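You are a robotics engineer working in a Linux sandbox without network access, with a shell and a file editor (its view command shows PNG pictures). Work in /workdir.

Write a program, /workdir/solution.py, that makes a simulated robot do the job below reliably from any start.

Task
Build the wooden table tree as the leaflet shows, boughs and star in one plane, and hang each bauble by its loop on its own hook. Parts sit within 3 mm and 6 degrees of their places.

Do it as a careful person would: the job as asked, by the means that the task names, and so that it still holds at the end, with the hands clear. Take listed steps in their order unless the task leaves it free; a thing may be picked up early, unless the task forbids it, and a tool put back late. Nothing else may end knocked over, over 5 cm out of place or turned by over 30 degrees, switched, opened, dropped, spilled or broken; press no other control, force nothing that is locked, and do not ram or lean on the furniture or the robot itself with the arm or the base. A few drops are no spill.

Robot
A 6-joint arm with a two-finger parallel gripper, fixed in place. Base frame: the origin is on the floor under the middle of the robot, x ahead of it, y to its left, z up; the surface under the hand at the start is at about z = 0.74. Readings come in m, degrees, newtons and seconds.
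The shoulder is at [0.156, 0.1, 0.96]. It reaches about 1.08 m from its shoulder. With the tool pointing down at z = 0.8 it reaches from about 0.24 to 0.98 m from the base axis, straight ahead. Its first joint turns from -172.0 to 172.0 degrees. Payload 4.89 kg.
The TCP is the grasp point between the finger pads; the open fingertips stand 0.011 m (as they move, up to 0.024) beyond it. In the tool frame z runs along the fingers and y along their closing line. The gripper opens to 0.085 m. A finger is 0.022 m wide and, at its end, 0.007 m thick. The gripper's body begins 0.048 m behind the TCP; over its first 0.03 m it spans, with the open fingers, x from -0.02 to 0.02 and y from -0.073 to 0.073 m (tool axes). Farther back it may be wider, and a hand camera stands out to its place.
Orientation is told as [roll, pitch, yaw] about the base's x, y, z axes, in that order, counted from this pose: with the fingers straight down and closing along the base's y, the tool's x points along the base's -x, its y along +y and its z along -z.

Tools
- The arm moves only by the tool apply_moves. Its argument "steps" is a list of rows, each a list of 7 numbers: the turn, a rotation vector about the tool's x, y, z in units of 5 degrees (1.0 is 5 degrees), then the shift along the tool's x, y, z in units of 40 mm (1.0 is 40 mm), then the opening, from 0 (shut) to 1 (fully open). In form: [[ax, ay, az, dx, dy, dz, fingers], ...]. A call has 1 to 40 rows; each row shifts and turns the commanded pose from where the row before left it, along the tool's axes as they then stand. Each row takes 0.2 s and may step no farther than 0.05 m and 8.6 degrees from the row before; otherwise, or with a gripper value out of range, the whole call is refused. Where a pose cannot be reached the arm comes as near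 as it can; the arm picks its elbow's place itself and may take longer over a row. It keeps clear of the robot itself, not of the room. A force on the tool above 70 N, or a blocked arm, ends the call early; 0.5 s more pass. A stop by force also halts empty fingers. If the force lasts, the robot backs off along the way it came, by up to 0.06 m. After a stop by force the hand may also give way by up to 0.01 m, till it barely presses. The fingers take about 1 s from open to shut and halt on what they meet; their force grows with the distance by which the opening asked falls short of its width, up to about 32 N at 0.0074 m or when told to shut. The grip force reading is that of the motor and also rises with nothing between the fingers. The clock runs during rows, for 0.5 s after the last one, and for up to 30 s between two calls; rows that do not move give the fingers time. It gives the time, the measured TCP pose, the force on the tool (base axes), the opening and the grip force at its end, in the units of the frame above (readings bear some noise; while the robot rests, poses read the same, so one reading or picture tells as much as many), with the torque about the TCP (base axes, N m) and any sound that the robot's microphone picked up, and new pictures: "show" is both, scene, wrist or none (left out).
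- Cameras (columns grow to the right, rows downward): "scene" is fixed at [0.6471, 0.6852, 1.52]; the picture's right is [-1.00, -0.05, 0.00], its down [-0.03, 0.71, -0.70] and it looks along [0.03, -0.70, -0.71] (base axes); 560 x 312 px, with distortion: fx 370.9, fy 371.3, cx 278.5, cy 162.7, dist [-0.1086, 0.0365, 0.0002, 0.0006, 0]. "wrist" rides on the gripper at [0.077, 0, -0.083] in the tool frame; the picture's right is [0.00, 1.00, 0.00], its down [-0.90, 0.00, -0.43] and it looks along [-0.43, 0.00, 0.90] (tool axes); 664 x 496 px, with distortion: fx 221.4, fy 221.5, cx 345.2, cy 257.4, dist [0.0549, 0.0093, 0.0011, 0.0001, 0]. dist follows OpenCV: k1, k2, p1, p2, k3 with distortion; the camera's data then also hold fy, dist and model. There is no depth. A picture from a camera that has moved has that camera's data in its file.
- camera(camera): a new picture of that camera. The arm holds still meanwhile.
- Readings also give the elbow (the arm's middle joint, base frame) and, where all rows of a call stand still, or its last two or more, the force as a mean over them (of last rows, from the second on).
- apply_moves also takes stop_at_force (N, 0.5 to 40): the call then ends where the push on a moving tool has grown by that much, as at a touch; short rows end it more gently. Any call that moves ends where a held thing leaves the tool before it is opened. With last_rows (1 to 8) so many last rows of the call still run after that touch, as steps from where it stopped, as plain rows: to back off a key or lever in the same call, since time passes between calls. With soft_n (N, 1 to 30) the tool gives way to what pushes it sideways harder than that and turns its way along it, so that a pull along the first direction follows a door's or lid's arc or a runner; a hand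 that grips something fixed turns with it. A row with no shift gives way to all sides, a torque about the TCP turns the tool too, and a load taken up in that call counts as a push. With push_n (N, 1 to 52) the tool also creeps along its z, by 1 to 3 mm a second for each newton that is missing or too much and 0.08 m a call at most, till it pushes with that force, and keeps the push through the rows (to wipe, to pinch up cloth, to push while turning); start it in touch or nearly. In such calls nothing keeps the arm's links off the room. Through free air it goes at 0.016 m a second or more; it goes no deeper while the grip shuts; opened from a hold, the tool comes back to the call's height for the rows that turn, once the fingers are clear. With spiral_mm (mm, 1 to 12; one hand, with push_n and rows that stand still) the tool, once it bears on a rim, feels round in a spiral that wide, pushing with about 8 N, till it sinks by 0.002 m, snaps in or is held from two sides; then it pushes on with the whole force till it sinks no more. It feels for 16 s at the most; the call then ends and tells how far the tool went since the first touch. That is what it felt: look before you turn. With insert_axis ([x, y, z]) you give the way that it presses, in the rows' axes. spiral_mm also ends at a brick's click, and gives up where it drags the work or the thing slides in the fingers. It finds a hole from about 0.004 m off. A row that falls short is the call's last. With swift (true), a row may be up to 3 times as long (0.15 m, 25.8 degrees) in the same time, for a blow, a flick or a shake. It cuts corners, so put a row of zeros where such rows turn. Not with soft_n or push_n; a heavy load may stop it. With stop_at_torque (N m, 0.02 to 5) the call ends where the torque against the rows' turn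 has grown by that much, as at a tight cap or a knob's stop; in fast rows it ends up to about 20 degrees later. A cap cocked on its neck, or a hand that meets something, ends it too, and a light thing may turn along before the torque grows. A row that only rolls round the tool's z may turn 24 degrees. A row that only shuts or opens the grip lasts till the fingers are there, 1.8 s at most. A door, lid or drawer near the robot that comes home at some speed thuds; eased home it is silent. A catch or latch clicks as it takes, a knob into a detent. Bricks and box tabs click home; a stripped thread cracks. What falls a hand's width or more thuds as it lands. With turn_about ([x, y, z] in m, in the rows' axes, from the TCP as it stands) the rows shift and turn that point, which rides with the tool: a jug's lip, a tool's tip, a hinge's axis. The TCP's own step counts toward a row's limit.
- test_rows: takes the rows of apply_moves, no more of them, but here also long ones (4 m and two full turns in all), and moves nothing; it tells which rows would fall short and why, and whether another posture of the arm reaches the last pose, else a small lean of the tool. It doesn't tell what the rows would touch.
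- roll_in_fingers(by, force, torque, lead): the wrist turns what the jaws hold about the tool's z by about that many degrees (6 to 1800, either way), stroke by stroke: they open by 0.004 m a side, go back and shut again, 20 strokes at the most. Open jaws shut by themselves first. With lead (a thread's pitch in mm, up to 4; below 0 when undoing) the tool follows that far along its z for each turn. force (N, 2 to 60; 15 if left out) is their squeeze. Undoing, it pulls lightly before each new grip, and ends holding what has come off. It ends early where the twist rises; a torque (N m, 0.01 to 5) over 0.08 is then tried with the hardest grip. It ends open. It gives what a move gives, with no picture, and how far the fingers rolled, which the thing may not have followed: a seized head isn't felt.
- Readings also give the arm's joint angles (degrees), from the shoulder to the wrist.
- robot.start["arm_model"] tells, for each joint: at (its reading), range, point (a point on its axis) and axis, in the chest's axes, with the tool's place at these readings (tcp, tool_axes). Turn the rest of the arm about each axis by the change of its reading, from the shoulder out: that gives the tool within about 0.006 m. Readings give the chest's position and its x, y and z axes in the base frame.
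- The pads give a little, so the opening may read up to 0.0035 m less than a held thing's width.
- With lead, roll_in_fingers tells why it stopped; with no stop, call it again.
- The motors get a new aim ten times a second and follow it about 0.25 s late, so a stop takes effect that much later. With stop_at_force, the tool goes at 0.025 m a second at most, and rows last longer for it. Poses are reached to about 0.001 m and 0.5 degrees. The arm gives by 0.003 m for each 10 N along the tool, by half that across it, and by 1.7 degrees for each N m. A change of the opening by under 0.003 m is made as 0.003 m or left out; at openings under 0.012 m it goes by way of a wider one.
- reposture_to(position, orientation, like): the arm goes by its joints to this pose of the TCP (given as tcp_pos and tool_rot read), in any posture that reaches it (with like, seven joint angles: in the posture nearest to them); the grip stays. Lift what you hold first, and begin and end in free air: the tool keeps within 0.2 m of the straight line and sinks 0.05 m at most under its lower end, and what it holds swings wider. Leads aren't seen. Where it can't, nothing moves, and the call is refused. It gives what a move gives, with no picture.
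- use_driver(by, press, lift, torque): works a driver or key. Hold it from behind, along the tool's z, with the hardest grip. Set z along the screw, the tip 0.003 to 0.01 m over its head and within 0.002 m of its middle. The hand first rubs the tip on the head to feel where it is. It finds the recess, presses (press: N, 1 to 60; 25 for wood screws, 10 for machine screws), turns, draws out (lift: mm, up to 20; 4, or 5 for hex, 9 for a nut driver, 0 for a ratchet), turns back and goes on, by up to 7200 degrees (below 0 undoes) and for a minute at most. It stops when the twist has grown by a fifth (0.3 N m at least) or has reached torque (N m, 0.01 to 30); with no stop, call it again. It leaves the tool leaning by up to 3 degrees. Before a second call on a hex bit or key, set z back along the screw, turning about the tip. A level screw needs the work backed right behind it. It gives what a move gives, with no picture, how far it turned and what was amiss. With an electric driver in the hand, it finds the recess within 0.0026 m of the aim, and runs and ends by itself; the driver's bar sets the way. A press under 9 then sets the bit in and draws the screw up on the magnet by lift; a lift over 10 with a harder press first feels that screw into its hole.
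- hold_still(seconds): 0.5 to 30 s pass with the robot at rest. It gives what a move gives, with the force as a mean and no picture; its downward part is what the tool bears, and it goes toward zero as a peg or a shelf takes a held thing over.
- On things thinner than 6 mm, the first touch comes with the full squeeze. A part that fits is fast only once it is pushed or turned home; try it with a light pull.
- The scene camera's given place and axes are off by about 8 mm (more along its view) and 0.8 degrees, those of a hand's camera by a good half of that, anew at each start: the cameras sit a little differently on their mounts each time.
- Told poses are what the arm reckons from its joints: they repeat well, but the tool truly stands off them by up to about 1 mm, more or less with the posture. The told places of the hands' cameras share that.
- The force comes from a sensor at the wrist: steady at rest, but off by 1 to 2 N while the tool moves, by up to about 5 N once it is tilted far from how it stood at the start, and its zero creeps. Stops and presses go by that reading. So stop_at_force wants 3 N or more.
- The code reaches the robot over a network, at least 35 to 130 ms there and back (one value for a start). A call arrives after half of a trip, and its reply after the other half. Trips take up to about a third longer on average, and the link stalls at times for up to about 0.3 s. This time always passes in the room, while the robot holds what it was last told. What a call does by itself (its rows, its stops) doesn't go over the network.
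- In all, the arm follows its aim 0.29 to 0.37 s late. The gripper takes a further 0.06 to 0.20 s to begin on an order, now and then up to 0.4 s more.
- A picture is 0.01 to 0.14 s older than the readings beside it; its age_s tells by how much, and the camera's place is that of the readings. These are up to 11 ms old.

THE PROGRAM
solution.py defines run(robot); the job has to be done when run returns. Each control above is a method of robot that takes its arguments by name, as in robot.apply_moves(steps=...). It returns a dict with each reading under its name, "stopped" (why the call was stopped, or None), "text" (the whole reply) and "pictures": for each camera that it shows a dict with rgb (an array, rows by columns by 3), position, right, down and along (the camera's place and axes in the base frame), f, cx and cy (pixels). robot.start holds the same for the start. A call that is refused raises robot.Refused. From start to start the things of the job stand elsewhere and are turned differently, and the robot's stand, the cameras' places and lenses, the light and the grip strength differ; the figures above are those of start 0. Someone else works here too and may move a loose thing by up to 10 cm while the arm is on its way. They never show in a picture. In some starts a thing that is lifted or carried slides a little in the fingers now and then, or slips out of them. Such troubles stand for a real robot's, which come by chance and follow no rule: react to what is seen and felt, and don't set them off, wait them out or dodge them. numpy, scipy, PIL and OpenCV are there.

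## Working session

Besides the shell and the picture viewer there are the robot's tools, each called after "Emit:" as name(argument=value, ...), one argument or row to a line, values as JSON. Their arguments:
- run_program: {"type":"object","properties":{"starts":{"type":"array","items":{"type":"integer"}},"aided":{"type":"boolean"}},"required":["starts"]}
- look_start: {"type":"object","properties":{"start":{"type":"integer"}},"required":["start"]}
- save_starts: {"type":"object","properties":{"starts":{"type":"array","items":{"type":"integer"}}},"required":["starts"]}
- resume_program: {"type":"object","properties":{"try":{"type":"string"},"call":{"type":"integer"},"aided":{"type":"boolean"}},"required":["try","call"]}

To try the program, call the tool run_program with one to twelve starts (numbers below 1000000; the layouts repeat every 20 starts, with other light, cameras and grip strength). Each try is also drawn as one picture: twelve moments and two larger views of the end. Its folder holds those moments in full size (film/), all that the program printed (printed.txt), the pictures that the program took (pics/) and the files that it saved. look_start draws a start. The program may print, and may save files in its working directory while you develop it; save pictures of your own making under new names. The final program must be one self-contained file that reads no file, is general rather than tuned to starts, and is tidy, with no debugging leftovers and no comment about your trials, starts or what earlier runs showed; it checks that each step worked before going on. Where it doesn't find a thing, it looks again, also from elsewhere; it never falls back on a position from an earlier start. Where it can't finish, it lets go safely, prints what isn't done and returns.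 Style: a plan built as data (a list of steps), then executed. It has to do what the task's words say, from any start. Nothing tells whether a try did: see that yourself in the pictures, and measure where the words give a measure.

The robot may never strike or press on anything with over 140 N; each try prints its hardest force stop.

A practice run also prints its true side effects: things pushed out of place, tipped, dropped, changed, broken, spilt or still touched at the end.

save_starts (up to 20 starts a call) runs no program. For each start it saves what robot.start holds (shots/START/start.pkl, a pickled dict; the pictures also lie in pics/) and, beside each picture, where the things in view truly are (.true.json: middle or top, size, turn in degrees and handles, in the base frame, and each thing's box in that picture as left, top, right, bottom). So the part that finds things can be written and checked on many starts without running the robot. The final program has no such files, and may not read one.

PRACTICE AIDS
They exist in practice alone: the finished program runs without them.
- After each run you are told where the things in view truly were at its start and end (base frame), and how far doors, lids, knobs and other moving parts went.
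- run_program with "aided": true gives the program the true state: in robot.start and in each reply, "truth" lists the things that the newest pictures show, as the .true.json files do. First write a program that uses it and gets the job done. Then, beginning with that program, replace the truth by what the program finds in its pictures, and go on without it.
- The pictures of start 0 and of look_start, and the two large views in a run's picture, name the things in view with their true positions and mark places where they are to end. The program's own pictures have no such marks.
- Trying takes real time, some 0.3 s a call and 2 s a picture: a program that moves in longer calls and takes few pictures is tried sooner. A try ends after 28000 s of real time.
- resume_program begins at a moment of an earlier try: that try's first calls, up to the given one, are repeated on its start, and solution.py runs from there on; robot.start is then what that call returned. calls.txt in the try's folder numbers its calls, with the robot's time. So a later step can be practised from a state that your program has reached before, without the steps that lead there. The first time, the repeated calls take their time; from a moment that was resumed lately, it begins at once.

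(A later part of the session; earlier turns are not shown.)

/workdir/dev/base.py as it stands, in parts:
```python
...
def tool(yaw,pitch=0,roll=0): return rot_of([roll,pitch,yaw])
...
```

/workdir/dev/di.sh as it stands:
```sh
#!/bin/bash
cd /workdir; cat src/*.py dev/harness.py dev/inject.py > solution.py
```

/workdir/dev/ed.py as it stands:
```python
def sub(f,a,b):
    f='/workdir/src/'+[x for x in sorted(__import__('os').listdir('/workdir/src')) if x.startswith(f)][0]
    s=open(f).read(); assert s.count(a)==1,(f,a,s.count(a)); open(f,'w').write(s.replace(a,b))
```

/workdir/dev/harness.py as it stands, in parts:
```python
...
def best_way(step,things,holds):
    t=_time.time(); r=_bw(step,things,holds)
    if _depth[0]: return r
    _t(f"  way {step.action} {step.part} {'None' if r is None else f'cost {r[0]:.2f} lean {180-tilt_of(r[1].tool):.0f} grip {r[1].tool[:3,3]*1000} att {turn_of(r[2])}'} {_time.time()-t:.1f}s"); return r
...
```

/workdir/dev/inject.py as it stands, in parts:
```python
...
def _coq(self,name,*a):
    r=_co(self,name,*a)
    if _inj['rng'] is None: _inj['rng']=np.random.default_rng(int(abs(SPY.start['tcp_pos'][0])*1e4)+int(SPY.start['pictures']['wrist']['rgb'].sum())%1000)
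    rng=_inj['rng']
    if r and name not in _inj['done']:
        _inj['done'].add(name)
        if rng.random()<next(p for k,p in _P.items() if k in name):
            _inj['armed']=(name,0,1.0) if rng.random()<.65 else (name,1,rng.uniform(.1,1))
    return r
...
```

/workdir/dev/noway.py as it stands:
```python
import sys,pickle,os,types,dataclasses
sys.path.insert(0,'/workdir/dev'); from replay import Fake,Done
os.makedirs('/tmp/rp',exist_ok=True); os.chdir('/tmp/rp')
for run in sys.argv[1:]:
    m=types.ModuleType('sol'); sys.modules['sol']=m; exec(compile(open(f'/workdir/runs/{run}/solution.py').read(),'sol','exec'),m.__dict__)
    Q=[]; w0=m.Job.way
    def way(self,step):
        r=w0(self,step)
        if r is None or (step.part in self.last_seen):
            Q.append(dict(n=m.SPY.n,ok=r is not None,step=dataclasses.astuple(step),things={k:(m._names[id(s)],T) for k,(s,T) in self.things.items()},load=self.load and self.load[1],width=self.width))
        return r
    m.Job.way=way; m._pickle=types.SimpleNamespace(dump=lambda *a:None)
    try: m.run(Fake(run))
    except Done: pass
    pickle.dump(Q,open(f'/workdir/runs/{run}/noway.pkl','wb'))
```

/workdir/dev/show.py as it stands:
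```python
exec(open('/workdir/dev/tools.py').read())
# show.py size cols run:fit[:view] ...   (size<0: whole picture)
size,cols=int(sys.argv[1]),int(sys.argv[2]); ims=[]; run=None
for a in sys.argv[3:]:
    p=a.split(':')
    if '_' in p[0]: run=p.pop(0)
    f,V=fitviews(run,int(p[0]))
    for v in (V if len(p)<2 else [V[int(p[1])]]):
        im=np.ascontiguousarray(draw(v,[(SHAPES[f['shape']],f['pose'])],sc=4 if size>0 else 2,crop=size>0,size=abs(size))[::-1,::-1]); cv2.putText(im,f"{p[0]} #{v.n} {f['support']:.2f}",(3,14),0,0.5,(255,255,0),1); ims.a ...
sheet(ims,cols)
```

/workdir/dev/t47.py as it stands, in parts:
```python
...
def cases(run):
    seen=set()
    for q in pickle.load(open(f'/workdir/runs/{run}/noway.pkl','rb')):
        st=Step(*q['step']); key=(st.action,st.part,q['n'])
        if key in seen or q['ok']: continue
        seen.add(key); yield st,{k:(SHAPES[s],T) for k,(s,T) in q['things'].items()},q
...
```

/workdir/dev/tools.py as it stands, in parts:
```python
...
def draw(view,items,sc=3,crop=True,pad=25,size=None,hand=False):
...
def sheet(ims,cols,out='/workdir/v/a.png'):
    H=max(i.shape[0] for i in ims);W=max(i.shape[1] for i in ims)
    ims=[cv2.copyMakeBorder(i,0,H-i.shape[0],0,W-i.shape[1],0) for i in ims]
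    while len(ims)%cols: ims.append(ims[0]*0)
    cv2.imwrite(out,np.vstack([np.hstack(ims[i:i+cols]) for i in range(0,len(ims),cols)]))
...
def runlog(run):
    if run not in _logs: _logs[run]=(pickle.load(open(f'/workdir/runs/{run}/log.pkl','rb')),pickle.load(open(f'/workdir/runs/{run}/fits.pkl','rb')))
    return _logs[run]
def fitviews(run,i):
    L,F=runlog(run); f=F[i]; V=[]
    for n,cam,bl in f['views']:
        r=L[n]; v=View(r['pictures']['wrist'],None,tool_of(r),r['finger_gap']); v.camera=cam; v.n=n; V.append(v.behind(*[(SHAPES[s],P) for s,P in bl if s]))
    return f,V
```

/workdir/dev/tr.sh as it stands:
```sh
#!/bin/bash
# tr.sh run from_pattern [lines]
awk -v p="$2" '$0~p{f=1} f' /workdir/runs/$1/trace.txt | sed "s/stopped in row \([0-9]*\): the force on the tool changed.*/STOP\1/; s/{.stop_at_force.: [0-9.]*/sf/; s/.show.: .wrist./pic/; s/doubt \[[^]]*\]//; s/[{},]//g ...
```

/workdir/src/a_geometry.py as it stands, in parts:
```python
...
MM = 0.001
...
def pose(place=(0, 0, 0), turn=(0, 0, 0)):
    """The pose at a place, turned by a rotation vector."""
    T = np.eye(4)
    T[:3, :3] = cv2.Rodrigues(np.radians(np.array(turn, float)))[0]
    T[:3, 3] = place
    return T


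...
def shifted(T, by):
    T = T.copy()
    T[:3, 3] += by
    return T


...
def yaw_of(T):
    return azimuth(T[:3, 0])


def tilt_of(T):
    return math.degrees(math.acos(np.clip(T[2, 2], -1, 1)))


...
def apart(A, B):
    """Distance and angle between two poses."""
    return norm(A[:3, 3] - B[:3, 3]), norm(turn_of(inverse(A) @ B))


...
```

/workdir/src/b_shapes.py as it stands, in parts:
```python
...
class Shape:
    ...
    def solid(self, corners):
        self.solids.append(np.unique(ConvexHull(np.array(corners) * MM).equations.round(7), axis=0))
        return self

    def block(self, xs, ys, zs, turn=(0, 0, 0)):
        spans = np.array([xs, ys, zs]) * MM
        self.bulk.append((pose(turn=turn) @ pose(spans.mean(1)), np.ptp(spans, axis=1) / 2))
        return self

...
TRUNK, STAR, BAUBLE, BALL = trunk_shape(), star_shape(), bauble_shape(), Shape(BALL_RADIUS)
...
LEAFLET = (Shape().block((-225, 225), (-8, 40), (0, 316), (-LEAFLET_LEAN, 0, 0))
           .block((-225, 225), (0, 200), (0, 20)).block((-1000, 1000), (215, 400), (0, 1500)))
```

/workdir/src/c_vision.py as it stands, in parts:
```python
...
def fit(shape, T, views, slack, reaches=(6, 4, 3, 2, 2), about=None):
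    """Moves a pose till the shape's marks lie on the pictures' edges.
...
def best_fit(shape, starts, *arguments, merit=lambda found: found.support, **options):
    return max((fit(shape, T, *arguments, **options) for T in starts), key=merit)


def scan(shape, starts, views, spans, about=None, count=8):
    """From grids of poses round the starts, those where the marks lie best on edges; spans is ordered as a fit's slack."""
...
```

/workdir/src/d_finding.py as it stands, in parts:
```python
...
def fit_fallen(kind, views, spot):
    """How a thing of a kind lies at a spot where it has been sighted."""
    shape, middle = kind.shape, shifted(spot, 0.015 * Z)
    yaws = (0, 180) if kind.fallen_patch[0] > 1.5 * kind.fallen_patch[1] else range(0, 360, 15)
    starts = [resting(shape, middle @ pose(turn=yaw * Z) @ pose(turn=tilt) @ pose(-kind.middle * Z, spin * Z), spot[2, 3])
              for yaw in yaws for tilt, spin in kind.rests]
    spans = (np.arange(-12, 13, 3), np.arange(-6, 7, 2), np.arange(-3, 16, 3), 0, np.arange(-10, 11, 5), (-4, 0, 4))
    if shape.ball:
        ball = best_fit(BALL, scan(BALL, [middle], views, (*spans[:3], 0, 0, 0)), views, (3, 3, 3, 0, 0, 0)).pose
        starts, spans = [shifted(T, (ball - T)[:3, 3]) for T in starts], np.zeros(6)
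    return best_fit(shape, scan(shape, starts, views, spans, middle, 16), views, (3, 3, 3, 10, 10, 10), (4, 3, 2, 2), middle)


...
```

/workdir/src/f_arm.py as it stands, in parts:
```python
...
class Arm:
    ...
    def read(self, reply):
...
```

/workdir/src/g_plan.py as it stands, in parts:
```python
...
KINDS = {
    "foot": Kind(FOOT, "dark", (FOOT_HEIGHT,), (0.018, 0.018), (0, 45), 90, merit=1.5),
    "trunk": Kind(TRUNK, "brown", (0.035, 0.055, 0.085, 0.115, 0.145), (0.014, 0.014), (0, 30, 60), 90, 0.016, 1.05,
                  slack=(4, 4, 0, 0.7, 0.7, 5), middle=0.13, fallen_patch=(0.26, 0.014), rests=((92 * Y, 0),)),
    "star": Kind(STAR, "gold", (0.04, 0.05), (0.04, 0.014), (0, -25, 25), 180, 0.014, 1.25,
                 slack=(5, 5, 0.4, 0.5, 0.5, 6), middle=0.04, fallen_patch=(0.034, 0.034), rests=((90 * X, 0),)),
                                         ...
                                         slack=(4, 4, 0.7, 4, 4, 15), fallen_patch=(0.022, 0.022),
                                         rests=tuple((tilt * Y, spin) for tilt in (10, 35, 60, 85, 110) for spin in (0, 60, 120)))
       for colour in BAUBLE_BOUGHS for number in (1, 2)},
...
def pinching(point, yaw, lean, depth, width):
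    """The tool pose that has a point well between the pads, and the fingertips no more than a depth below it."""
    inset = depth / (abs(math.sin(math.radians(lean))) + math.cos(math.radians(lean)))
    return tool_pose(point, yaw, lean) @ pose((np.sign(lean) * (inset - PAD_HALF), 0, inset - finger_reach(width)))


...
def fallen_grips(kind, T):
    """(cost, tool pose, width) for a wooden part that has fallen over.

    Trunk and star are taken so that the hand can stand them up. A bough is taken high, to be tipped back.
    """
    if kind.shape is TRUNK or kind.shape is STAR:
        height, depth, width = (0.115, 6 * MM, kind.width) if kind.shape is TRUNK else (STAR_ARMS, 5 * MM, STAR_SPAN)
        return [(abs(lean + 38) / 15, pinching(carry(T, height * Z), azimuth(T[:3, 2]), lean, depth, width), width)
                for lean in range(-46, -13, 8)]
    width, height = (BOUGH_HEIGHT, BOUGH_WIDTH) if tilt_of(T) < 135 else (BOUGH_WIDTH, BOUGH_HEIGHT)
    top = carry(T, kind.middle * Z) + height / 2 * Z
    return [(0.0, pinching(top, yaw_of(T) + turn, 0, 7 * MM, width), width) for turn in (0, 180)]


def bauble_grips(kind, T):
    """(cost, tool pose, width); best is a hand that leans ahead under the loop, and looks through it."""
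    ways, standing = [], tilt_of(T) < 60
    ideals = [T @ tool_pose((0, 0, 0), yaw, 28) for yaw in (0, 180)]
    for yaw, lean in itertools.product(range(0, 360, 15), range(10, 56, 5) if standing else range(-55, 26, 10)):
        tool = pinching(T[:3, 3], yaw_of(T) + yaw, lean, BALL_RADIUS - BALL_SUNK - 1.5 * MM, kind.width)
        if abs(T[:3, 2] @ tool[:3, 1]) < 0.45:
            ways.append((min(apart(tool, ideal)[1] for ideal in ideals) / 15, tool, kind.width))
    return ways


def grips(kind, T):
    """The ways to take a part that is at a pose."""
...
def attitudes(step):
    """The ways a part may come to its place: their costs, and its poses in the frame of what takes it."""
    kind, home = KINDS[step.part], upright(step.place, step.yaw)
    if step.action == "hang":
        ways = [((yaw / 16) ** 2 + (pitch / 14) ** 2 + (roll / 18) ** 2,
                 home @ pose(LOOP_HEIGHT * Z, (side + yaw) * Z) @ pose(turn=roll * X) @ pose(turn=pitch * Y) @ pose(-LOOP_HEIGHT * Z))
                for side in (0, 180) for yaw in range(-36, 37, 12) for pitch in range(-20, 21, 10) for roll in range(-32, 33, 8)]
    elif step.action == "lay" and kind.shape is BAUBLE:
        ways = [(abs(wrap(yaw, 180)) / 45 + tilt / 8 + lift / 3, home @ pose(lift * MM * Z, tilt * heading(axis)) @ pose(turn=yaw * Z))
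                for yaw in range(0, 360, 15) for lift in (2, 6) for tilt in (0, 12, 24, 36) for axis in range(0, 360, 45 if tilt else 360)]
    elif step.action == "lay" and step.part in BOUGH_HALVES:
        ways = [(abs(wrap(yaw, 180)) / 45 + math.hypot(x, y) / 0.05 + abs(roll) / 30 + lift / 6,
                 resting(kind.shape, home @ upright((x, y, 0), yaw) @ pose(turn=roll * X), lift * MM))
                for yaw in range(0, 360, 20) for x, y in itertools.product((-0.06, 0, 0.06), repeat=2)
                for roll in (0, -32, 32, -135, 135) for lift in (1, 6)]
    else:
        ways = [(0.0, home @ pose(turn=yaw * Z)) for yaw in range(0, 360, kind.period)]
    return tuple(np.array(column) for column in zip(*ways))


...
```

```bash
cd /workdir; bash dev/tr.sh 025_start66 "== take silver bauble 1 after #174" 8;  bash dev/tr.sh 025_start68 "== take blue bauble 2 after #227" 45 | grep -v "^ #"; python dev/show.py 250 4 025_start66:93:0 025_start66:93:1 025_start66:94:0 025_start66:94:1 025_start61:66:0 025_start61:66:1 025_start61:66:2 025_start68:132:0
```

```text
== take silver bauble 1 after #174
 way hang silver bauble 1 cost 7.77 lean 84 grip [10.49 15.01 -2.4 ] att [ 7.92 -19.97 -1.4 ] 3.2s
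 #175 t=491.2 21r pic [500.9 54.3 827.8] F[0.0 -1.7 0.8] gap 0.0416 
 #176 t=492.7 4r pic [523.4 16.1 828.2] F[0.2 -1.1 1.0] gap 0.0416 
 fit94 BAUBLE v2 sup 0.54 moved [ 0.16 -0.44 0.35] [-4.06 -5.54 0.29] -> [499.98 1.5 755.21] yaw 86.08 up [54.62 5.13]
!! take: the silver bauble 1 is not where it was
== seek silver bauble 1 after #176
== find_fallen silver bauble 1 after #176
== take blue bauble 2 after #227
 way hang blue bauble 2 cost 4.08 lean 55 grip [ 8.33 12.8 6.86] att [ 0. 12.56 179.56] 1.7s
 fit133 BAUBLE v2 sup 0.69 moved [-0.74 -0.14 0.35] [ 0.07 -0.03 -0.04] -> [ 475.94 -153.79 775.19] yaw -1.46 up [-15.73 -47.15]
 fit134 BAUBLE v1 sup 0.62 moved [-2.17 -2.69 0.65] [-0.16 1.1 0.11] -> [ 474.8 -155.8 772.53] yaw -0.36 up [-14.81 -47.08]
 fit135 BAUBLE v3 sup 0.57 moved [-0.04 -0.13 -0.03] [-0.27 0.9 -0.07] -> [ 475.96 -153.84 775.06] yaw -0.67 up [-15.03 -47.01]
== hang blue bauble 2 after #232
 way hang blue bauble 2 cost 0.25 lean 55 grip [ 8.47 13.12 6.88] att [ 0. 12.56 179.56] 0.3s
 fit136 BAUBLE v2 sup 0.64 moved [ 0.56 -0.65 1.43] [-3.91 -0.29 -2.08] -> [-4.64 1.12 16.1 ] yaw 58.88 up [-43.74 9.25]
 fit137 BALL v2 sup 1.00 moved [ 0.87 -0.28 1.39] [-0. 0. -0.] -> [-4.32 1.12 15.74] yaw 57.16 up [-45.16 11.81]
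 fit138 BAUBLE v2 sup 0.65 moved [-0.18 -0.23 0.04] [ 0.27 0.1 -0.11] -> [-4.52 1.14 15.95] yaw 57.16 up [-45.21 12.05]
 load [ 0.56 -0.65 1.43] [-3.91 -0.29 -2.08]
 fit139 short bough v2 sup 0.87 moved [ 0.06 0.73 -0.82] [ 0.83 -0.15 0.41] -> [648.65 -14.41 956.02] yaw -136.92 up [-0.77 0.8 ]
 way hang blue bauble 2 cost 0.82 lean 51 grip [ 7.44 13.65 6.35] att [ 1.23 11.72 167.62] 0.1s
 fit140 BAUBLE v1 sup 0.64 moved [ 0.32 0.32 -0.03] [ 0.09 -0.01 -0.1 ] -> [-4.32 1.18 15.78] yaw 58.96 up [-43.79 9.29]
 fit141 BALL v1 sup 0.97 moved [ 0.28 0.27 -0.02] [-0. 0. -0.] -> [-4.37 1.18 15.82] yaw 58.88 up [-43.74 9.25]
 fit142 BAUBLE v1 sup 0.68 moved [ 0.18 0.2 -0.03] [-0.51 -0.16 -1.37] -> [-4.19 1.2 15.62] yaw 59.88 up [-46.34 12.88]
 load [ 0.32 0.32 -0.03] [ 0.09 -0.01 -0.1 ]
 fit143 BAUBLE v1 sup 0.61 moved [0.24 0.39 0.56] [ 0. -0.04 -0.05] -> [-4.46 1.23 15.06] yaw 59.03 up [-43.81 9.26]
 fit144 BALL v1 sup 0.97 moved [0.38 0.54 0.57] [ 0. -0. -0.] -> [-4.34 1.25 14.91] yaw 58.96 up [-43.79 9.29]
 fit145 BAUBLE v1 sup 0.61 moved [0.05 0.06 0. ] [-0.06 -0.05 -0.13] -> [-4.28 1.26 14.85] yaw 59.10 up [-43.79 9.22]
 load [0.24 0.39 0.56] [ 0. -0.04 -0.05]
== let_go blue bauble 2 after #237
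 fit146 BAUBLE v1 sup 0.38 moved [ 0.75 -2.29 1.63] [-3.67 -3.03 1.53] -> [695.28 25.41 931.32] yaw 44.76 up [-5.49 1.34]
== seek blue bauble 2 after #239
 fit147 BAUBLE v3 sup 0.40 moved [-2.66 -2.06 0.47] [0.91 2.45 0.87] -> [689.83 26.8 930.06] yaw -41.04 up [ 0.46 -1.5 ]
== find_fallen blue bauble 2 after #242
 sightings ['[706.19 93.54 740. ] yaw 0.00 up [0. 0.]' '[ 769.19 -323.46 740. ] yaw 0.00 up [0. 0.]' '[ 703.19 -323.46 766. ] yaw 0.00 up [0. 0.]' '[667.19 84.54 776. ] y
```

View /workdir/v/a.png

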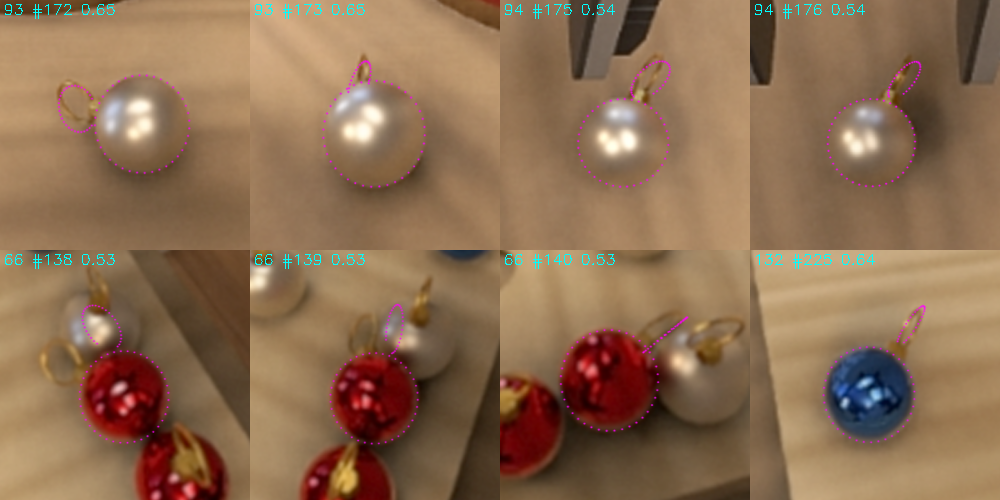

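```bash
cd /workdir; cat > dev/t48.py <<'EOF'
exec(open('/workdir/dev/tools.py').read())
import time
C=[('025_start66',93),('025_start66',117),('025_start67',71),('025_start68',73),('025_start68',132),('025_start61',66),('025_start61',182),('025_start67',104),('025_start67',106)]
import re
for run in ['025_start60','025_start61','025_start67','025_start68']:
    tr=open(f'runs/{run}/trace.txt').read()
    for m in re.finditer(r'fit(\d+) BALL v3 sup (0\.[6-9]\d)',tr):
        c=(run,int(m[1])+1)
        if c not in C: C.append(c)
print(C)
kind=KINDS['red bauble 1']; ims=[]
for run,i in C[:16]:
    f,V=fitviews(run,i); ball=runlog(run)[1][i-1]; t=time.time()
    b=ball['pose']
    starts=[b@pose(turn=yaw*Z)@pose(turn=tilt*Y)@pose(turn=spin*Z) for tilt in (10,25,40,55,70,85,98,110) for yaw in np.arange(0,360,10/math.sin(math.radians(tilt))) for spin in (0,45,90,135)]
    s=scan(BAUBLE,starts,V,np.zeros(6),None,24); t1=time.time()-t
    g=best_fit(BAUBLE,s,V,(1,1,1,10,10,15),(4,3,2,2))
    print(run,i,'ball',round(ball['support'],2),'old',round(f['support'],2),'new',round(g.support,2),'diff',np.round(apart(f['pose'],g.pose)[1]),'tilt',round(tilt_of(g.pose)),len(starts),round(t1,1),round(time.time()-t,1))
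    for v in V[::2]: ims.append(draw(v,[(BAUBLE,g.pose)],size=150,pad=12))
sheet(ims,8)
EOF
python dev/t48.py
```

```text
[('025_start66', 93), ('025_start66', 117), ('025_start67', 71), ('025_start68', 73), ('025_start68', 132), ('025_start61', 66), ('025_start61', 182), ('025_start67', 104), ('025_start67', 106), ('025_start60', 139), ('025_start60', 141), ('025_start61', 70), ('025_start61', 89), ('025_start61', 193), ('025_start68', 149)]
025_start66 93 ball 0.81 old 0.65 new 0.82 diff 27.0 tilt 105 868 5.5 6.6
025_start66 117 ball 0.75 old 0.67 new 0.75 diff 21.0 tilt 111 868 5.4 6.5
025_start67 71 ball 0.78 old 0.74 new 0.73 diff 9.0 tilt 106 868 5.8 6.9
025_start68 73 ball 0.77 old 0.63 new 0.73 diff 17.0 tilt 49 868 5.3 6.5
025_start68 132 ball 0.73 old 0.64 new 0.76 diff 33.0 tilt 78 868 5.5 6.7
025_start61 66 ball 0.61 old 0.53 new 0.64 diff 69.0 tilt 98 868 5.4 6.5
025_start61 182 ball 0.61 old 0.6 new 0.79 diff 31.0 tilt 109 868 5.3 6.4
025_start67 104 ball 0.5 old 0.53 new 0.58 diff 20.0 tilt 68 868 5.3 6.4
025_start67 106 ball 0.48 old 0.5 new 0.48 diff 8.0 tilt 83 868 5.3 6.5
025_start60 139 ball 0.74 old 0.62 new 0.69 diff 88.0 tilt 106 868 6.4 7.8
025_start60 141 ball 0.68 old 0.66 new 0.7 diff 7.0 tilt 103 868 7.1 8.5
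025_start61 70 ball 0.68 old 0.59 new 0.59 diff 45.0 tilt 70 868 7.0 8.4
025_start61 89 ball 0.63 old 0.63 new 0.65 diff 148.0 tilt 98 868 6.4 7.6
025_start61 193 ball 0.63 old 0.63 new 0.79 diff 33.0 tilt 109 868 4.7 5.6
025_start68 149 ball 0.78 old 0.79 new 0.78 diff 0.0 tilt 114 868 5.4 6.5
```

View /workdir/v/a.png

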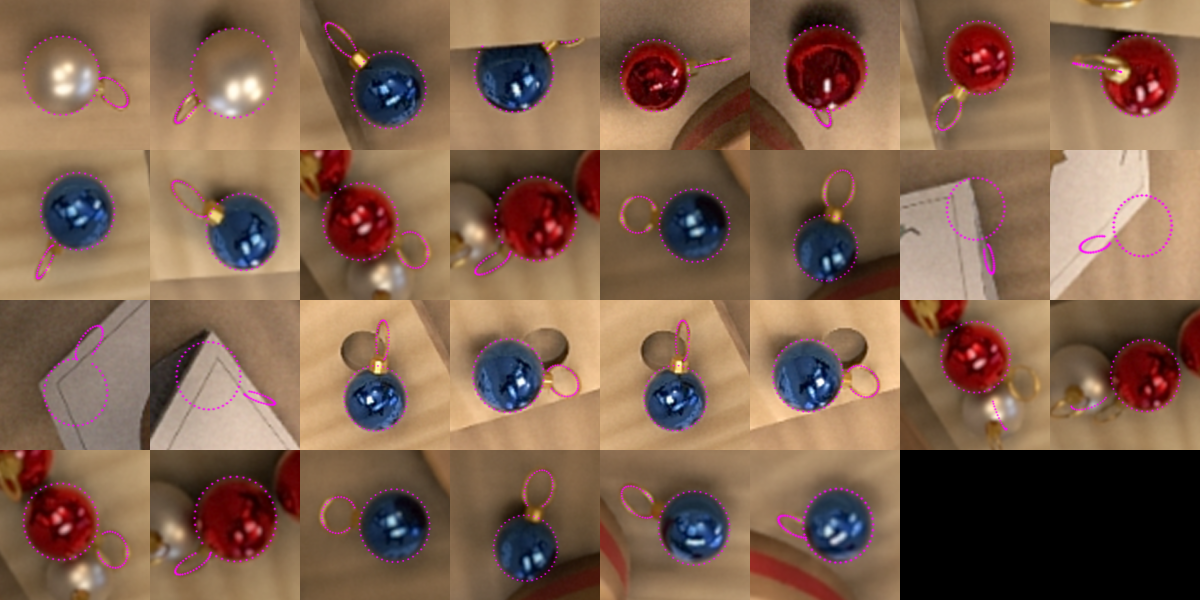

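```bash
cd /workdir; cat > /tmp/e.py <<'EOF'
exec(open('dev/ed.py').read())
sub('d_f','''else range(0, 360, 15)''','''else range(0, 360, 12)''')
sub('d_f','''        starts, spans = [shifted(T, (ball - T)[:3, 3]) for T in starts], np.zeros(6)
    return best_fit(shape, scan(shape, starts, views, spans, middle, 16), views, (3, 3, 3, 10, 10, 10), (4, 3, 2, 2), middle)''',
'''        starts, spans, middle = [shifted(T, (ball - T)[:3, 3]) for T in starts], np.zeros(6), ball
    return best_fit(shape, scan(shape, starts, views, spans, middle, 24), views, (2, 2, 2, 10, 10, 10), (4, 3, 2, 2), middle)''')
sub('g_','''for tilt in (10, 35, 60, 85, 110) for spin in (0, 60, 120)))''','''for tilt in range(12, 111, 14) for spin in (0, 45, 90, 135)))''')
sub('b_','''           .block((-225, 225), (0, 200), (0, 20)).block((-1000, 1000), (215, 400), (0, 1500)))''',
'''           .block((-225, 225), (0, 200), (0, 20)).block((-1000, 1000), (215, 400), (0, 1500))
           .solid([(x, y, z) for x in (-225, 225) for y, z in ((-5, 0), (155, 280), (200, 0))]))''')
sub('g_','''    return [(0.0, pinching(top, yaw_of(T) + turn, 0, 7 * MM, width), width) for turn in (0, 180)]''',
'''    return [(abs(lean) / 15, pinching(top, yaw_of(T) + turn, lean, 7 * MM, width), width)
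            for turn in (0, 180) for lean in range(-45, 46, 15)]''')
sub('g_','''        if abs(T[:3, 2] @ tool[:3, 1]) < 0.45:
            ways.append((min(apart(tool, ideal)[1] for ideal in ideals) / 15, tool, kind.width))''',
'''        askew = abs(T[:3, 2] @ tool[:3, 1])
        if askew < 0.7:
            ways.append((min(apart(tool, ideal)[1] for ideal in ideals) / 15 + 10 * (askew > 0.45), tool, kind.width))''')
sub('g_','''for lift in (2, 6) for tilt in (0, 12, 24, 36) for axis''','''for lift in (2, 6) for tilt in (0, 12, 24, 36, 54, 72) for axis''')
EOF
python /tmp/e.py; cat > dev/t49.py <<'EOF'
exec(open('/workdir/dev/t47.py').read().split("if __name__")[0])
import time
for run in sys.argv[1:]:
    for st,things,q in cases(run):
        if q['load'] is not None: continue
        t=time.time(); r=best_way(st,things,grips(KINDS[st.part],things[st.part][1]))
        print(run,q['n'],st.action,st.part,None if r is None else (round(r[0],1),'lean',round(180-tilt_of(things[st.part][1]@r[1].tool)),'tilt',round(tilt_of(r[2]))),round(time.time()-t,1))
EOF
python dev/t49.py 025_start62 025_start66 025_start67 025_start68
```

```text
025_start62 104 seat short bough None 0.1
025_start62 104 lay short bough (np.float64(4.0), 'lean', 15, 'tilt', 32) 1.5
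025_start66 185 hang silver bauble 1 None 0.3
025_start66 185 lay silver bauble 1 None 0.4
025_start66 214 hang blue bauble 1 None 0.3
025_start66 214 lay blue bauble 1 None 0.3
025_start67 156 hang red bauble 1 None 1.4
025_start67 156 lay red bauble 1 (np.float64(20.2), 'lean', 5, 'tilt', 72) 3.6
025_start68 161 hang red bauble 1 None 1.3
025_start68 161 lay red bauble 1 (np.float64(18.7), 'lean', 15, 'tilt', 24) 2.8
025_start68 248 hang blue bauble 2 None 0.3
025_start68 248 lay blue bauble 2 None 0.4
```

```bash
cd /workdir; cat > /tmp/e.py <<'EOF'
exec(open('dev/ed.py').read())
sub('g_','''for lift in (2, 6) for tilt in (0, 12, 24, 36, 54, 72) for axis in range(0, 360, 45 if tilt else 360)]''',
'''for lift in (2, 6) for tilt in (0, 12, 24, 36, 55, 75, 100)
                for axis in range(0, 360, 45 if tilt else 360)]''')
sub('g_','''else range(-55, 26, 10))''','''else range(-55, 56, 10))''')
EOF
python /tmp/e.py; python dev/t49.py 025_start66 025_start67 025_start68; python dev/t47.py 025_start66
```

```text
025_start66 185 hang silver bauble 1 None 0.2
025_start66 185 lay silver bauble 1 None 0.3
025_start66 214 hang blue bauble 1 None 0.2
025_start66 214 lay blue bauble 1 None 0.3
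025_start67 156 hang red bauble 1 None 1.2
025_start67 156 lay red bauble 1 (np.float64(19.6), 'lean', 5, 'tilt', 75) 3.0
025_start68 161 hang red bauble 1 None 0.9
025_start68 161 lay red bauble 1 (np.float64(18.7), 'lean', 15, 'tilt', 24) 2.8
025_start68 248 hang blue bauble 2 None 0.3
025_start68 248 lay blue bauble 2 None 0.5
025_start66 185 silver bauble 1 [ 728.07 -221.19  764.98] yaw 146.28 up [35.97 39.4 ] tilt 111 holds 144 takeable 0 best -29.3
   by thing {'leaflet': np.float64(-29.3), 'long bough': np.float64(-25.0), 'medium bough': np.float64(2.3), 'red bauble 2': np.float64(-17.9)}
025_start66 214 blue bauble 1 [ 494.48 -149.52  755.37] yaw -126.44 up [-47.52  24.41] tilt 111 holds 144 takeable 0 best -3.3
   by thing {'board': np.float64(-3.3)}
```

```bash
cd /workdir; sed -i "s/^_P=.*/_P={'trunk':.5,'star':.7,'bough':.25,'bauble':.15}/; s/rng.random()<.65/rng.random()<.4/" dev/inject.py; bash dev/di.sh
```

```text
(no output)
```

Emit:
run_program(
  starts=[69,70,71,72,74,76,77,79],
  aided=true,
)

```text
start 69: the program ran to its end; ended at 713 s after 215 calls; force stops 0; side effects: none; picture: runs/026_start69/film.png
truly, at the start (base frame, m): round tree foot middle [0.633, -0.118, 0.758], turned -68.0 degrees; stepped tree trunk middle [0.822, -0.04, 0.878], turned -130.0 degrees; tree star middle [0.54, -0.307, 0.802], turned -137.0 degrees; long fir bough middle [0.893, 0.156, 0.757], turned -38.0 degrees; looped red bauble middle [0.44, -0.158, 0.785], turned -137.0 degrees; looped red bauble middle [0.396, -0.199, 0.785], turned -137.0 degrees; medium fir bough middle [0.813, 0.114, 0.757], turned -29.0 degrees; looped silver bauble middle [0.478, -0.199, 0.785], turned -137.0 degrees; looped silver bauble middle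 [0.435, -0.24, 0.785], turned -137.0 degrees; short fir bough middle [0.581, 0.084, 0.757], turned 29.0 degrees; looped blue bauble middle [0.517, -0.239, 0.785], turned -137.0 degrees; looped blue bauble middle [0.473, -0.281, 0.785], turned -137.0 degrees; dimpled bauble board middle [0.476, -0.24, 0.753], turned -137.0 degrees; trunk holder block middle [0.822, -0.04, 0.755], turned -130.0 degrees
truly, at the end (base frame, m): round tree foot middle [0.635, -0.117, 0.758], turned -69.0 degrees; stepped tree trunk middle [0.635, -0.117, 0.879], turned -160.0 degrees; tree star middle [0.635, -0.118, 1.026], turned -160.0 degrees; long fir bough middle [0.635, -0.118, 0.845], turned 20.0 degrees; looped red bauble middle [0.429, -0.094, 0.751], turned -80.0 degrees; looped red bauble middle [0.751, -0.075, 0.81], turned 39.0 degrees; medium fir bough middle [0.635, -0.117, 0.909], turned 20.0 degrees; looped silver bauble middle [0.548, -0.149, 0.874], turned -158.0 degrees; looped silver bauble middle [0.722, -0.086, 0.874], turned 21.0 degrees; short fir bough middle [0.635, -0.118, 0.973], turned 20.0 degrees; looped blue bauble middle [0.692, -0.097, 0.938], turned 19.0 degrees; looped blue bauble middle [0.578, -0.139, 0.938], turned -159.0 degrees; dimpled bauble board middle [0.477, -0.241, 0.753], turned -137.0 degrees; tree leaflet middle [0.796, -0.29, 0.873], turned -135.0 degrees; trunk holder block middle [0.821, -0.041, 0.755], turned -130.0 degrees
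(dropped trunk at the lift)
(dropped medium bough on the way)
Setback: stopped in row 6: the held thing left the tool; the commanded pose is now the measured one.
(dropped red bauble 1 on the way)
Setback: stopped in row 6: the held thing left the tool; the commanded pose is now the measured one.
Setback: the red bauble 1 cannot be reached.
Setback: the red bauble 1 cannot be reached.
Setback: the red bauble 1 cannot be reached.
Setback: the red bauble 1 cannot be reached.
Setback: the red bauble 1 cannot be reached.
Setback: the red bauble 1 cannot be reached.
Setback: the red bauble 1 cannot be reached.
Not done: red bauble 1

start 70: the program ran to its end; ended at 376 s after 95 calls; force stops 0; side effects: none; picture: runs/026_start70/film.png
truly, at the start (base frame, m): round tree foot middle [0.553, -0.127, 0.758], turned -51.0 degrees; stepped tree trunk middle [0.899, -0.095, 0.878], turned -107.0 degrees; tree star middle [0.453, -0.309, 0.802], turned -135.0 degrees; long fir bough middle [0.965, 0.091, 0.757], turned -46.0 degrees; looped red bauble middle [0.348, -0.163, 0.785], turned -135.0 degrees; looped red bauble middle [0.306, -0.206, 0.785], turned -135.0 degrees; medium fir bough middle [0.782, 0.116, 0.757], turned 164.0 degrees; looped silver bauble middle [0.388, -0.203, 0.785], turned -135.0 degrees; looped silver bauble middle [0.346, -0.245, 0.785], turned -135.0 degrees; short fir bough middle [0.715, 0.008, 0.757], turned -36.0 degrees; looped blue bauble middle [0.428, -0.242, 0.785], turned -135.0 degrees; looped blue bauble middle [0.385, -0.285, 0.785], turned -135.0 degrees
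truly, at the end (base frame, m): round tree foot middle [0.553, -0.127, 0.758], turned -51.0 degrees; stepped tree trunk middle [0.709, -0.032, 0.748], turned -107.0 degrees; tree star middle [0.453, -0.309, 0.802], turned -135.0 degrees; long fir bough middle [0.965, 0.091, 0.757], turned -46.0 degrees; looped red bauble middle [0.348, -0.163, 0.785], turned -135.0 degrees; looped red bauble middle [0.306, -0.206, 0.785], turned -135.0 degrees; medium fir bough middle [0.782, 0.116, 0.757], turned 164.0 degrees; looped silver bauble middle [0.388, -0.203, 0.785], turned -135.0 degrees; looped silver bauble middle [0.346, -0.245, 0.785], turned -135.0 degrees; short fir bough middle [0.715, 0.008, 0.757], turned -36.0 degrees; looped blue bauble middle [0.428, -0.242, 0.785], turned -135.0 degrees; looped blue bauble middle [0.385, -0.285, 0.785], turned -135.0 degrees; trunk holder block middle [0.899, -0.095, 0.755], turned -107.0 degrees; tree leaflet middle [0.737, -0.367, 0.873], turned -139.0 degrees; dimpled bauble board middle [0.387, -0.244, 0.753], turned -135.0 degrees
(dropped trunk on the way)
Setback: stopped in row 6: the held thing left the tool; the commanded pose is now the measured one.
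The trunk is nowhere to be seen.
Not done: trunk, long bough, medium bough, short bough, star, red bauble 1, red bauble 2, silver bauble 1, silver bauble 2, blue bauble 1, blue bauble 2

start 71: the program ran to its end; ended at 613 s after 154 calls; force stops 0; side effects: none; picture: runs/026_start71/film.png
truly, at the start (base frame, m): round tree foot middle [0.653, -0.21, 0.758], turned 177.0 degrees; stepped tree trunk middle [0.888, -0.113, 0.878], turned -172.0 degrees; tree star middle [0.526, -0.384, 0.802], turned -137.0 degrees; long fir bough middle [0.942, 0.04, 0.757], turned -55.0 degrees; looped red bauble middle [0.427, -0.234, 0.785], turned -137.0 degrees; looped red bauble middle [0.384, -0.275, 0.785], turned -137.0 degrees; medium fir bough middle [0.761, 0.075, 0.757], turned -45.0 degrees; looped silver bauble middle [0.466, -0.275, 0.785], turned -137.0 degrees; looped silver bauble middle [0.422, -0.316, 0.785], turned -137.0 degrees; short fir bough middle [0.696, 0.013, 0.757], turned 168.0 degrees; looped blue bauble middle [0.504, -0.316, 0.785], turned -137.0 degrees; looped blue bauble middle [0.46, -0.357, 0.785], turned -137.0 degrees
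truly, at the end (base frame, m): round tree foot middle [0.653, -0.21, 0.758], turned 177.0 degrees; stepped tree trunk middle [0.653, -0.21, 0.879], turned 176.0 degrees; tree star middle [0.698, -0.211, 0.812], turned 86.0 degrees; long fir bough middle [0.653, -0.21, 0.845], turned -94.0 degrees; looped red bauble middle [0.427, -0.234, 0.785], turned -137.0 degrees; looped red bauble middle [0.384, -0.275, 0.785], turned -137.0 degrees; medium fir bough middle [0.654, -0.21, 0.909], turned -94.0 degrees; looped silver bauble middle [0.466, -0.275, 0.785], turned -137.0 degrees; looped silver bauble middle [0.422, -0.316, 0.785], turned -137.0 degrees; short fir bough middle [0.653, -0.21, 0.973], turned 86.0 degrees; looped blue bauble middle [0.504, -0.316, 0.785], turned -137.0 degrees; looped blue bauble middle [0.46, -0.357, 0.785], turned -137.0 degrees; dimpled bauble board middle [0.463, -0.317, 0.753], turned -137.0 degrees
(dropped trunk at the lift)
(dropped star on the way)
Setback: stopped in row 6: the held thing left the tool; the commanded pose is now the measured one.
The star is nowhere to be seen.
Not done: star, red bauble 1, red bauble 2, silver bauble 1, silver bauble 2, blue bauble 1, blue bauble 2

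start 72: the program ran to its end; ended at 316 s after 110 calls; force stops 0; side effects: none; picture: runs/026_start72/film.png
truly, at the start (base frame, m): round tree foot middle [0.652, -0.094, 0.758], turned -167.0 degrees; stepped tree trunk middle [0.952, -0.072, 0.878], turned -163.0 degrees; tree star middle [0.582, -0.316, 0.802], turned -119.0 degrees; long fir bough middle [0.898, 0.167, 0.757], turned -30.0 degrees; looped red bauble middle [0.442, -0.204, 0.785], turned -119.0 degrees; looped red bauble middle [0.413, -0.256, 0.785], turned -119.0 degrees; medium fir bough middle [0.863, 0.092, 0.757], turned -45.0 degrees; looped silver bauble middle [0.491, -0.231, 0.785], turned -119.0 degrees; looped silver bauble middle [0.461, -0.284, 0.785], turned -119.0 degrees; short fir bough middle [0.722, 0.078, 0.757], turned -37.0 degrees; looped blue bauble middle [0.54, -0.259, 0.785], turned -119.0 degrees; looped blue bauble middle [0.51, -0.311, 0.785], turned -119.0 degrees
truly, at the end (base frame, m): round tree foot middle [0.651, -0.095, 0.758], turned -169.0 degrees; stepped tree trunk middle [0.651, -0.095, 0.879], turned -169.0 degrees; tree star middle [0.695, -0.293, 0.747], turned -71.0 degrees; long fir bough middle [0.652, -0.095, 0.845], turned -80.0 degrees; looped red bauble middle [0.442, -0.204, 0.785], turned -119.0 degrees; looped red bauble middle [0.413, -0.256, 0.785], turned -119.0 degrees; medium fir bough middle [0.652, -0.095, 0.909], turned -79.0 degrees; looped silver bauble middle [0.491, -0.231, 0.785], turned -119.0 degrees; looped silver bauble middle [0.461, -0.284, 0.785], turned -119.0 degrees; short fir bough middle [0.652, -0.095, 0.973], turned -79.0 degrees; looped blue bauble middle [0.54, -0.259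, 0.785], turned -119.0 degrees; looped blue bauble middle [0.51, -0.311, 0.785], turned -119.0 degrees; tree leaflet middle [0.799, -0.362, 0.873], turned -131.0 degrees; dimpled bauble board middle [0.501, -0.272, 0.753], turned -119.0 degrees; trunk holder block middle [0.952, -0.072, 0.755], turned -163.0 degrees
(dropped star on the way)
Setback: stopped in row 6: the held thing left the tool; the commanded pose is now the measured one.
Setback: the star cannot be reached.
Setback: the star cannot be reached.
Setback: the star cannot be reached.
Setback: the star cannot be reached.
Setback: the star cannot be reached.
Setback: the star cannot be reached.
Setback: the star cannot be reached.
Not done: star, red bauble 1, red bauble 2, silver bauble 1, silver bauble 2, blue bauble 1, blue bauble 2

start 74: the program ran to its end; ended at 611 s after 198 calls; force stops 0; side effects: bt blue1 on the floor; picture: runs/026_start74/film.png
truly, at the start (base frame, m): round tree foot middle [0.586, -0.226, 0.758], turned -111.0 degrees; stepped tree trunk middle [0.835, -0.094, 0.878], turned -132.0 degrees; tree star middle [0.428, -0.386, 0.802], turned -134.0 degrees; long fir bough middle [0.841, 0.131, 0.757], turned -34.0 degrees; looped red bauble middle [0.322, -0.241, 0.785], turned -134.0 degrees; looped red bauble middle [0.28, -0.284, 0.785], turned -134.0 degrees; medium fir bough middle [0.717, 0.094, 0.757], turned 115.0 degrees; looped silver bauble middle [0.362, -0.28, 0.785], turned -134.0 degrees; looped silver bauble middle [0.32, -0.323, 0.785], turned -134.0 degrees; short fir bough middle [0.655, -0.083, 0.757], turned -43.0 degrees; looped blue bauble middle [0.402, -0.319, 0.785], turned -134.0 degrees; looped blue bauble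 middle [0.36, -0.362, 0.785], turned -134.0 degrees; dimpled bauble board middle [0.362, -0.322, 0.753], turned -134.0 degrees; trunk holder block middle [0.835, -0.094, 0.755], turned -132.0 degrees
truly, at the end (base frame, m): round tree foot middle [0.585, -0.226, 0.758], turned -111.0 degrees; stepped tree trunk middle [0.585, -0.226, 0.879], turned -112.0 degrees; tree star middle [0.585, -0.226, 1.026], turned -112.0 degrees; long fir bough middle [0.585, -0.227, 0.845], turned -112.0 degrees; looped red bauble middle [0.633, -0.111, 0.81], turned 68.0 degrees; looped red bauble middle [0.538, -0.342, 0.81], turned 67.0 degrees; medium fir bough middle [0.585, -0.226, 0.909], turned 68.0 degrees; looped silver bauble middle [0.62, -0.141, 0.874], turned 66.0 degrees; looped silver bauble middle [0.55, -0.312, 0.874], turned 67.0 degrees; short fir bough middle [0.585, -0.226, 0.973], turned -112.0 degrees; looped blue bauble middle [0.608, -0.17, 0.938], turned 66.0 degrees; dimpled bauble board middle [0.362, -0.322, 0.753], turned -134.0 degrees; tree leaflet middle [0.761, -0.397, 0.873], turned -135.0 degrees
(dropped blue bauble 2 at the lift)
Setback: stopped in row 6: the held thing left the tool; the commanded pose is now the measured one.
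The blue bauble 2 is nowhere to be seen.
Not done: blue bauble 2

start 76: the program ran to its end; ended at 256 s after 76 calls; force stops 1, the hardest at 74 N; side effects: none; picture: runs/026_start76/film.png
truly, at the start (base frame, m): round tree foot middle [0.657, -0.023, 0.758], turned 145.0 degrees; stepped tree trunk middle [0.876, 0.04, 0.878], turned -141.0 degrees; tree star middle [0.548, -0.283, 0.802], turned -157.0 degrees; long fir bough middle [0.999, 0.208, 0.757], turned 137.0 degrees; looped red bauble middle [0.505, -0.109, 0.785], turned -157.0 degrees; looped red bauble middle [0.45, -0.133, 0.785], turned -157.0 degrees; medium fir bough middle [0.875, 0.204, 0.757], turned -43.0 degrees; looped silver bauble middle [0.527, -0.16, 0.785], turned -157.0 degrees; looped silver bauble middle [0.472, -0.184, 0.785], turned -157.0 degrees; short fir bough middle [0.726, 0.144, 0.757], turned -39.0 degrees; looped blue bauble middle [0.55, -0.212, 0.785], turned -157.0 degrees; looped blue bauble middle [0.495, -0.235, 0.785], turned -157.0 degrees; dimpled bauble board middle [0.511, -0.199, 0.753], turned -157.0 degrees
truly, at the end (base frame, m): round tree foot middle [0.657, -0.023, 0.758], turned 144.0 degrees; stepped tree trunk middle [0.657, -0.023, 0.879], turned -36.0 degrees; tree star middle [0.548, -0.283, 0.802], turned -157.0 degrees; long fir bough middle [0.865, 0.157, 0.752], turned 139.0 degrees; looped red bauble middle [0.505, -0.109, 0.785], turned -157.0 degrees; looped red bauble middle [0.45, -0.133, 0.785], turned -157.0 degrees; medium fir bough middle [0.875, 0.205, 0.757], turned -43.0 degrees; looped silver bauble middle [0.527, -0.16, 0.785], turned -157.0 degrees; looped silver bauble middle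 [0.472, -0.184, 0.785], turned -157.0 degrees; short fir bough middle [0.726, 0.144, 0.757], turned -39.0 degrees; looped blue bauble middle [0.55, -0.212, 0.785], turned -157.0 degrees; looped blue bauble middle [0.495, -0.235, 0.785], turned -157.0 degrees; trunk holder block middle [0.875, 0.039, 0.755], turned -142.0 degrees; stemmed pine cone middle [1.04, 0.32, 0.778], turned -135.0 degrees; capless gold bauble middle [1.001, 0.359, 0.782], turned -135.0 degrees; capless gold bauble middle [0.957, 0.403, 0.782], turned -135.0 degrees
(dropped trunk on the way)
Setback: stopped in row 7: the force on the tool passed its limit at 74 N (the readings are from after the stop); the commanded pose is now the measured one.
(dropped long bough on the way)
Setback: stopped in row 6: the held thing left the tool; the commanded pose is now the measured one.
Setback: the long bough cannot be reached.
Setback: the long bough cannot be reached.
Setback: the long bough cannot be reached.
Setback: the long bough cannot be reached.
Setback: the long bough cannot be reached.
Setback: the long bough cannot be reached.
Setback: the long bough cannot be reached.
Not done: long bough, medium bough, short bough, star, red bauble 1, red bauble 2, silver bauble 1, silver bauble 2, blue bauble 1, blue bauble 2

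start 77: the program ran to its end; ended at 336 s after 87 calls; force stops 1, the hardest at 95 N; side effects: bt trunk on the floor; picture: runs/026_start77/film.png
truly, at the start (base frame, m): round tree foot middle [0.629, -0.006, 0.758], turned -78.0 degrees; stepped tree trunk middle [0.777, 0.176, 0.878], turned -87.0 degrees; tree star middle [0.723, -0.198, 0.802], turned -73.0 degrees; long fir bough middle [0.67, 0.347, 0.757], turned -11.0 degrees; looped red bauble middle [0.545, -0.222, 0.785], turned -73.0 degrees; looped red bauble middle [0.563, -0.279, 0.785], turned -73.0 degrees; medium fir bough middle [0.606, 0.253, 0.757], turned 5.0 degrees; looped silver bauble middle [0.599, -0.205, 0.785], turned -73.0 degrees; looped silver bauble middle [0.616, -0.263, 0.785], turned -73.0 degrees; short fir bough middle [0.576, 0.179, 0.757], turned 178.0 degrees; looped blue bauble middle [0.652, -0.189, 0.785], turned -73.0 degrees; looped blue bauble middle [0.67, -0.246, 0.785], turned -73.0 degrees; dimpled bauble board middle [0.635, -0.225, 0.753], turned -73.0 degrees
truly, at the end (base frame, m): round tree foot middle [0.629, -0.006, 0.758], turned -78.0 degrees; stepped tree trunk middle [0.285, -0.031, 0.008], turned -15.0 degrees; tree star middle [0.723, -0.198, 0.802], turned -73.0 degrees; long fir bough middle [0.67, 0.347, 0.757], turned -11.0 degrees; medium fir bough middle [0.606, 0.253, 0.757], turned 5.0 degrees; short fir bough middle [0.576, 0.179, 0.757], turned 178.0 degrees; looped blue bauble middle [0.652, -0.189, 0.785], turned -73.0 degrees; looped blue bauble middle [0.67, -0.246, 0.785], turned -73.0 degrees; trunk holder block middle [0.777, 0.176, 0.755], turned -87.0 degrees; dimpled bauble board middle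 [0.635, -0.225, 0.753], turned -73.0 degrees
(dropped trunk on the way)
Setback: stopped in row 7: the force on the tool passed its limit at 95 N (the readings are from after the stop); the commanded pose is now the measured one.
The trunk is nowhere to be seen.
Not done: trunk, long bough, medium bough, short bough, star, red bauble 1, red bauble 2, silver bauble 1, silver bauble 2, blue bauble 1, blue bauble 2

start 79: the program ran to its end; ended at 931 s after 269 calls; force stops 0; side effects: none; picture: runs/026_start79/film.png
truly, at the start (base frame, m): round tree foot middle [0.541, -0.544, 0.758], turned 24.0 degrees; stepped tree trunk middle [0.746, -0.42, 0.878], turned -125.0 degrees; tree star middle [0.428, -0.724, 0.802], turned -134.0 degrees; long fir bough middle [0.869, -0.28, 0.757], turned -60.0 degrees; looped red bauble middle [0.322, -0.579, 0.785], turned -134.0 degrees; looped red bauble middle [0.28, -0.622, 0.785], turned -134.0 degrees; medium fir bough middle [0.769, -0.326, 0.757], turned -42.0 degrees; looped silver bauble middle [0.362, -0.618, 0.785], turned -134.0 degrees; looped silver bauble middle [0.32, -0.661, 0.785], turned -134.0 degrees; short fir bough middle [0.584, -0.323, 0.757], turned 172.0 degrees; looped blue bauble middle [0.402, -0.657, 0.785], turned -134.0 degrees; looped blue bauble middle [0.361, -0.7, 0.785], turned -134.0 degrees; trunk holder block middle [0.746, -0.42, 0.755], turned -125.0 degrees; capless gold bauble middle [0.807, -0.013, 0.782], turned -135.0 degrees; capless gold bauble middle [0.851, -0.057, 0.782], turned -135.0 degrees
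truly, at the end (base frame, m): round tree foot middle [0.541, -0.544, 0.758], turned 24.0 degrees; stepped tree trunk middle [0.541, -0.544, 0.879], turned -156.0 degrees; tree star middle [0.541, -0.544, 1.026], turned 24.0 degrees; long fir bough middle [0.541, -0.544, 0.845], turned 24.0 degrees; looped red bauble middle [0.427, -0.593, 0.81], turned 7.0 degrees; looped red bauble middle [0.656, -0.494, 0.81], turned 23.0 degrees; medium fir bough middle [0.541, -0.544, 0.909], turned 24.0 degrees; looped silver bauble middle [0.457, -0.582, 0.874], turned 26.0 degrees; looped silver bauble middle [0.627, -0.507, 0.874], turned 24.0 degrees; short fir bough middle [0.541, -0.544, 0.973], turned -157.0 degrees; looped blue bauble middle [0.486, -0.569, 0.938], turned -154.0 degrees; looped blue bauble middle [0.597, -0.521, 0.938], turned 2.0 degrees; dimpled bauble board middle [0.362, -0.66, 0.753], turned -134.0 degrees; tree leaflet middle [0.67, -0.739, 0.873], turned -136.0 degrees; trunk holder block middle [0.746, -0.42, 0.755], turned -125.0 degrees
(dropped trunk at the lift)
(dropped red bauble 2 on the way)
Setback: stopped in row 6: the held thing left the tool; the commanded pose is now the measured one.
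(dropped silver bauble 1 at the lift)
Setback: stopped in row 6: the held thing left the tool; the commanded pose is now the measured one.
(dropped blue bauble 2 on the way)
Setback: stopped in row 6: the held thing left the tool; the commanded pose is now the measured one.
The tree is built and its baubles hang.
```

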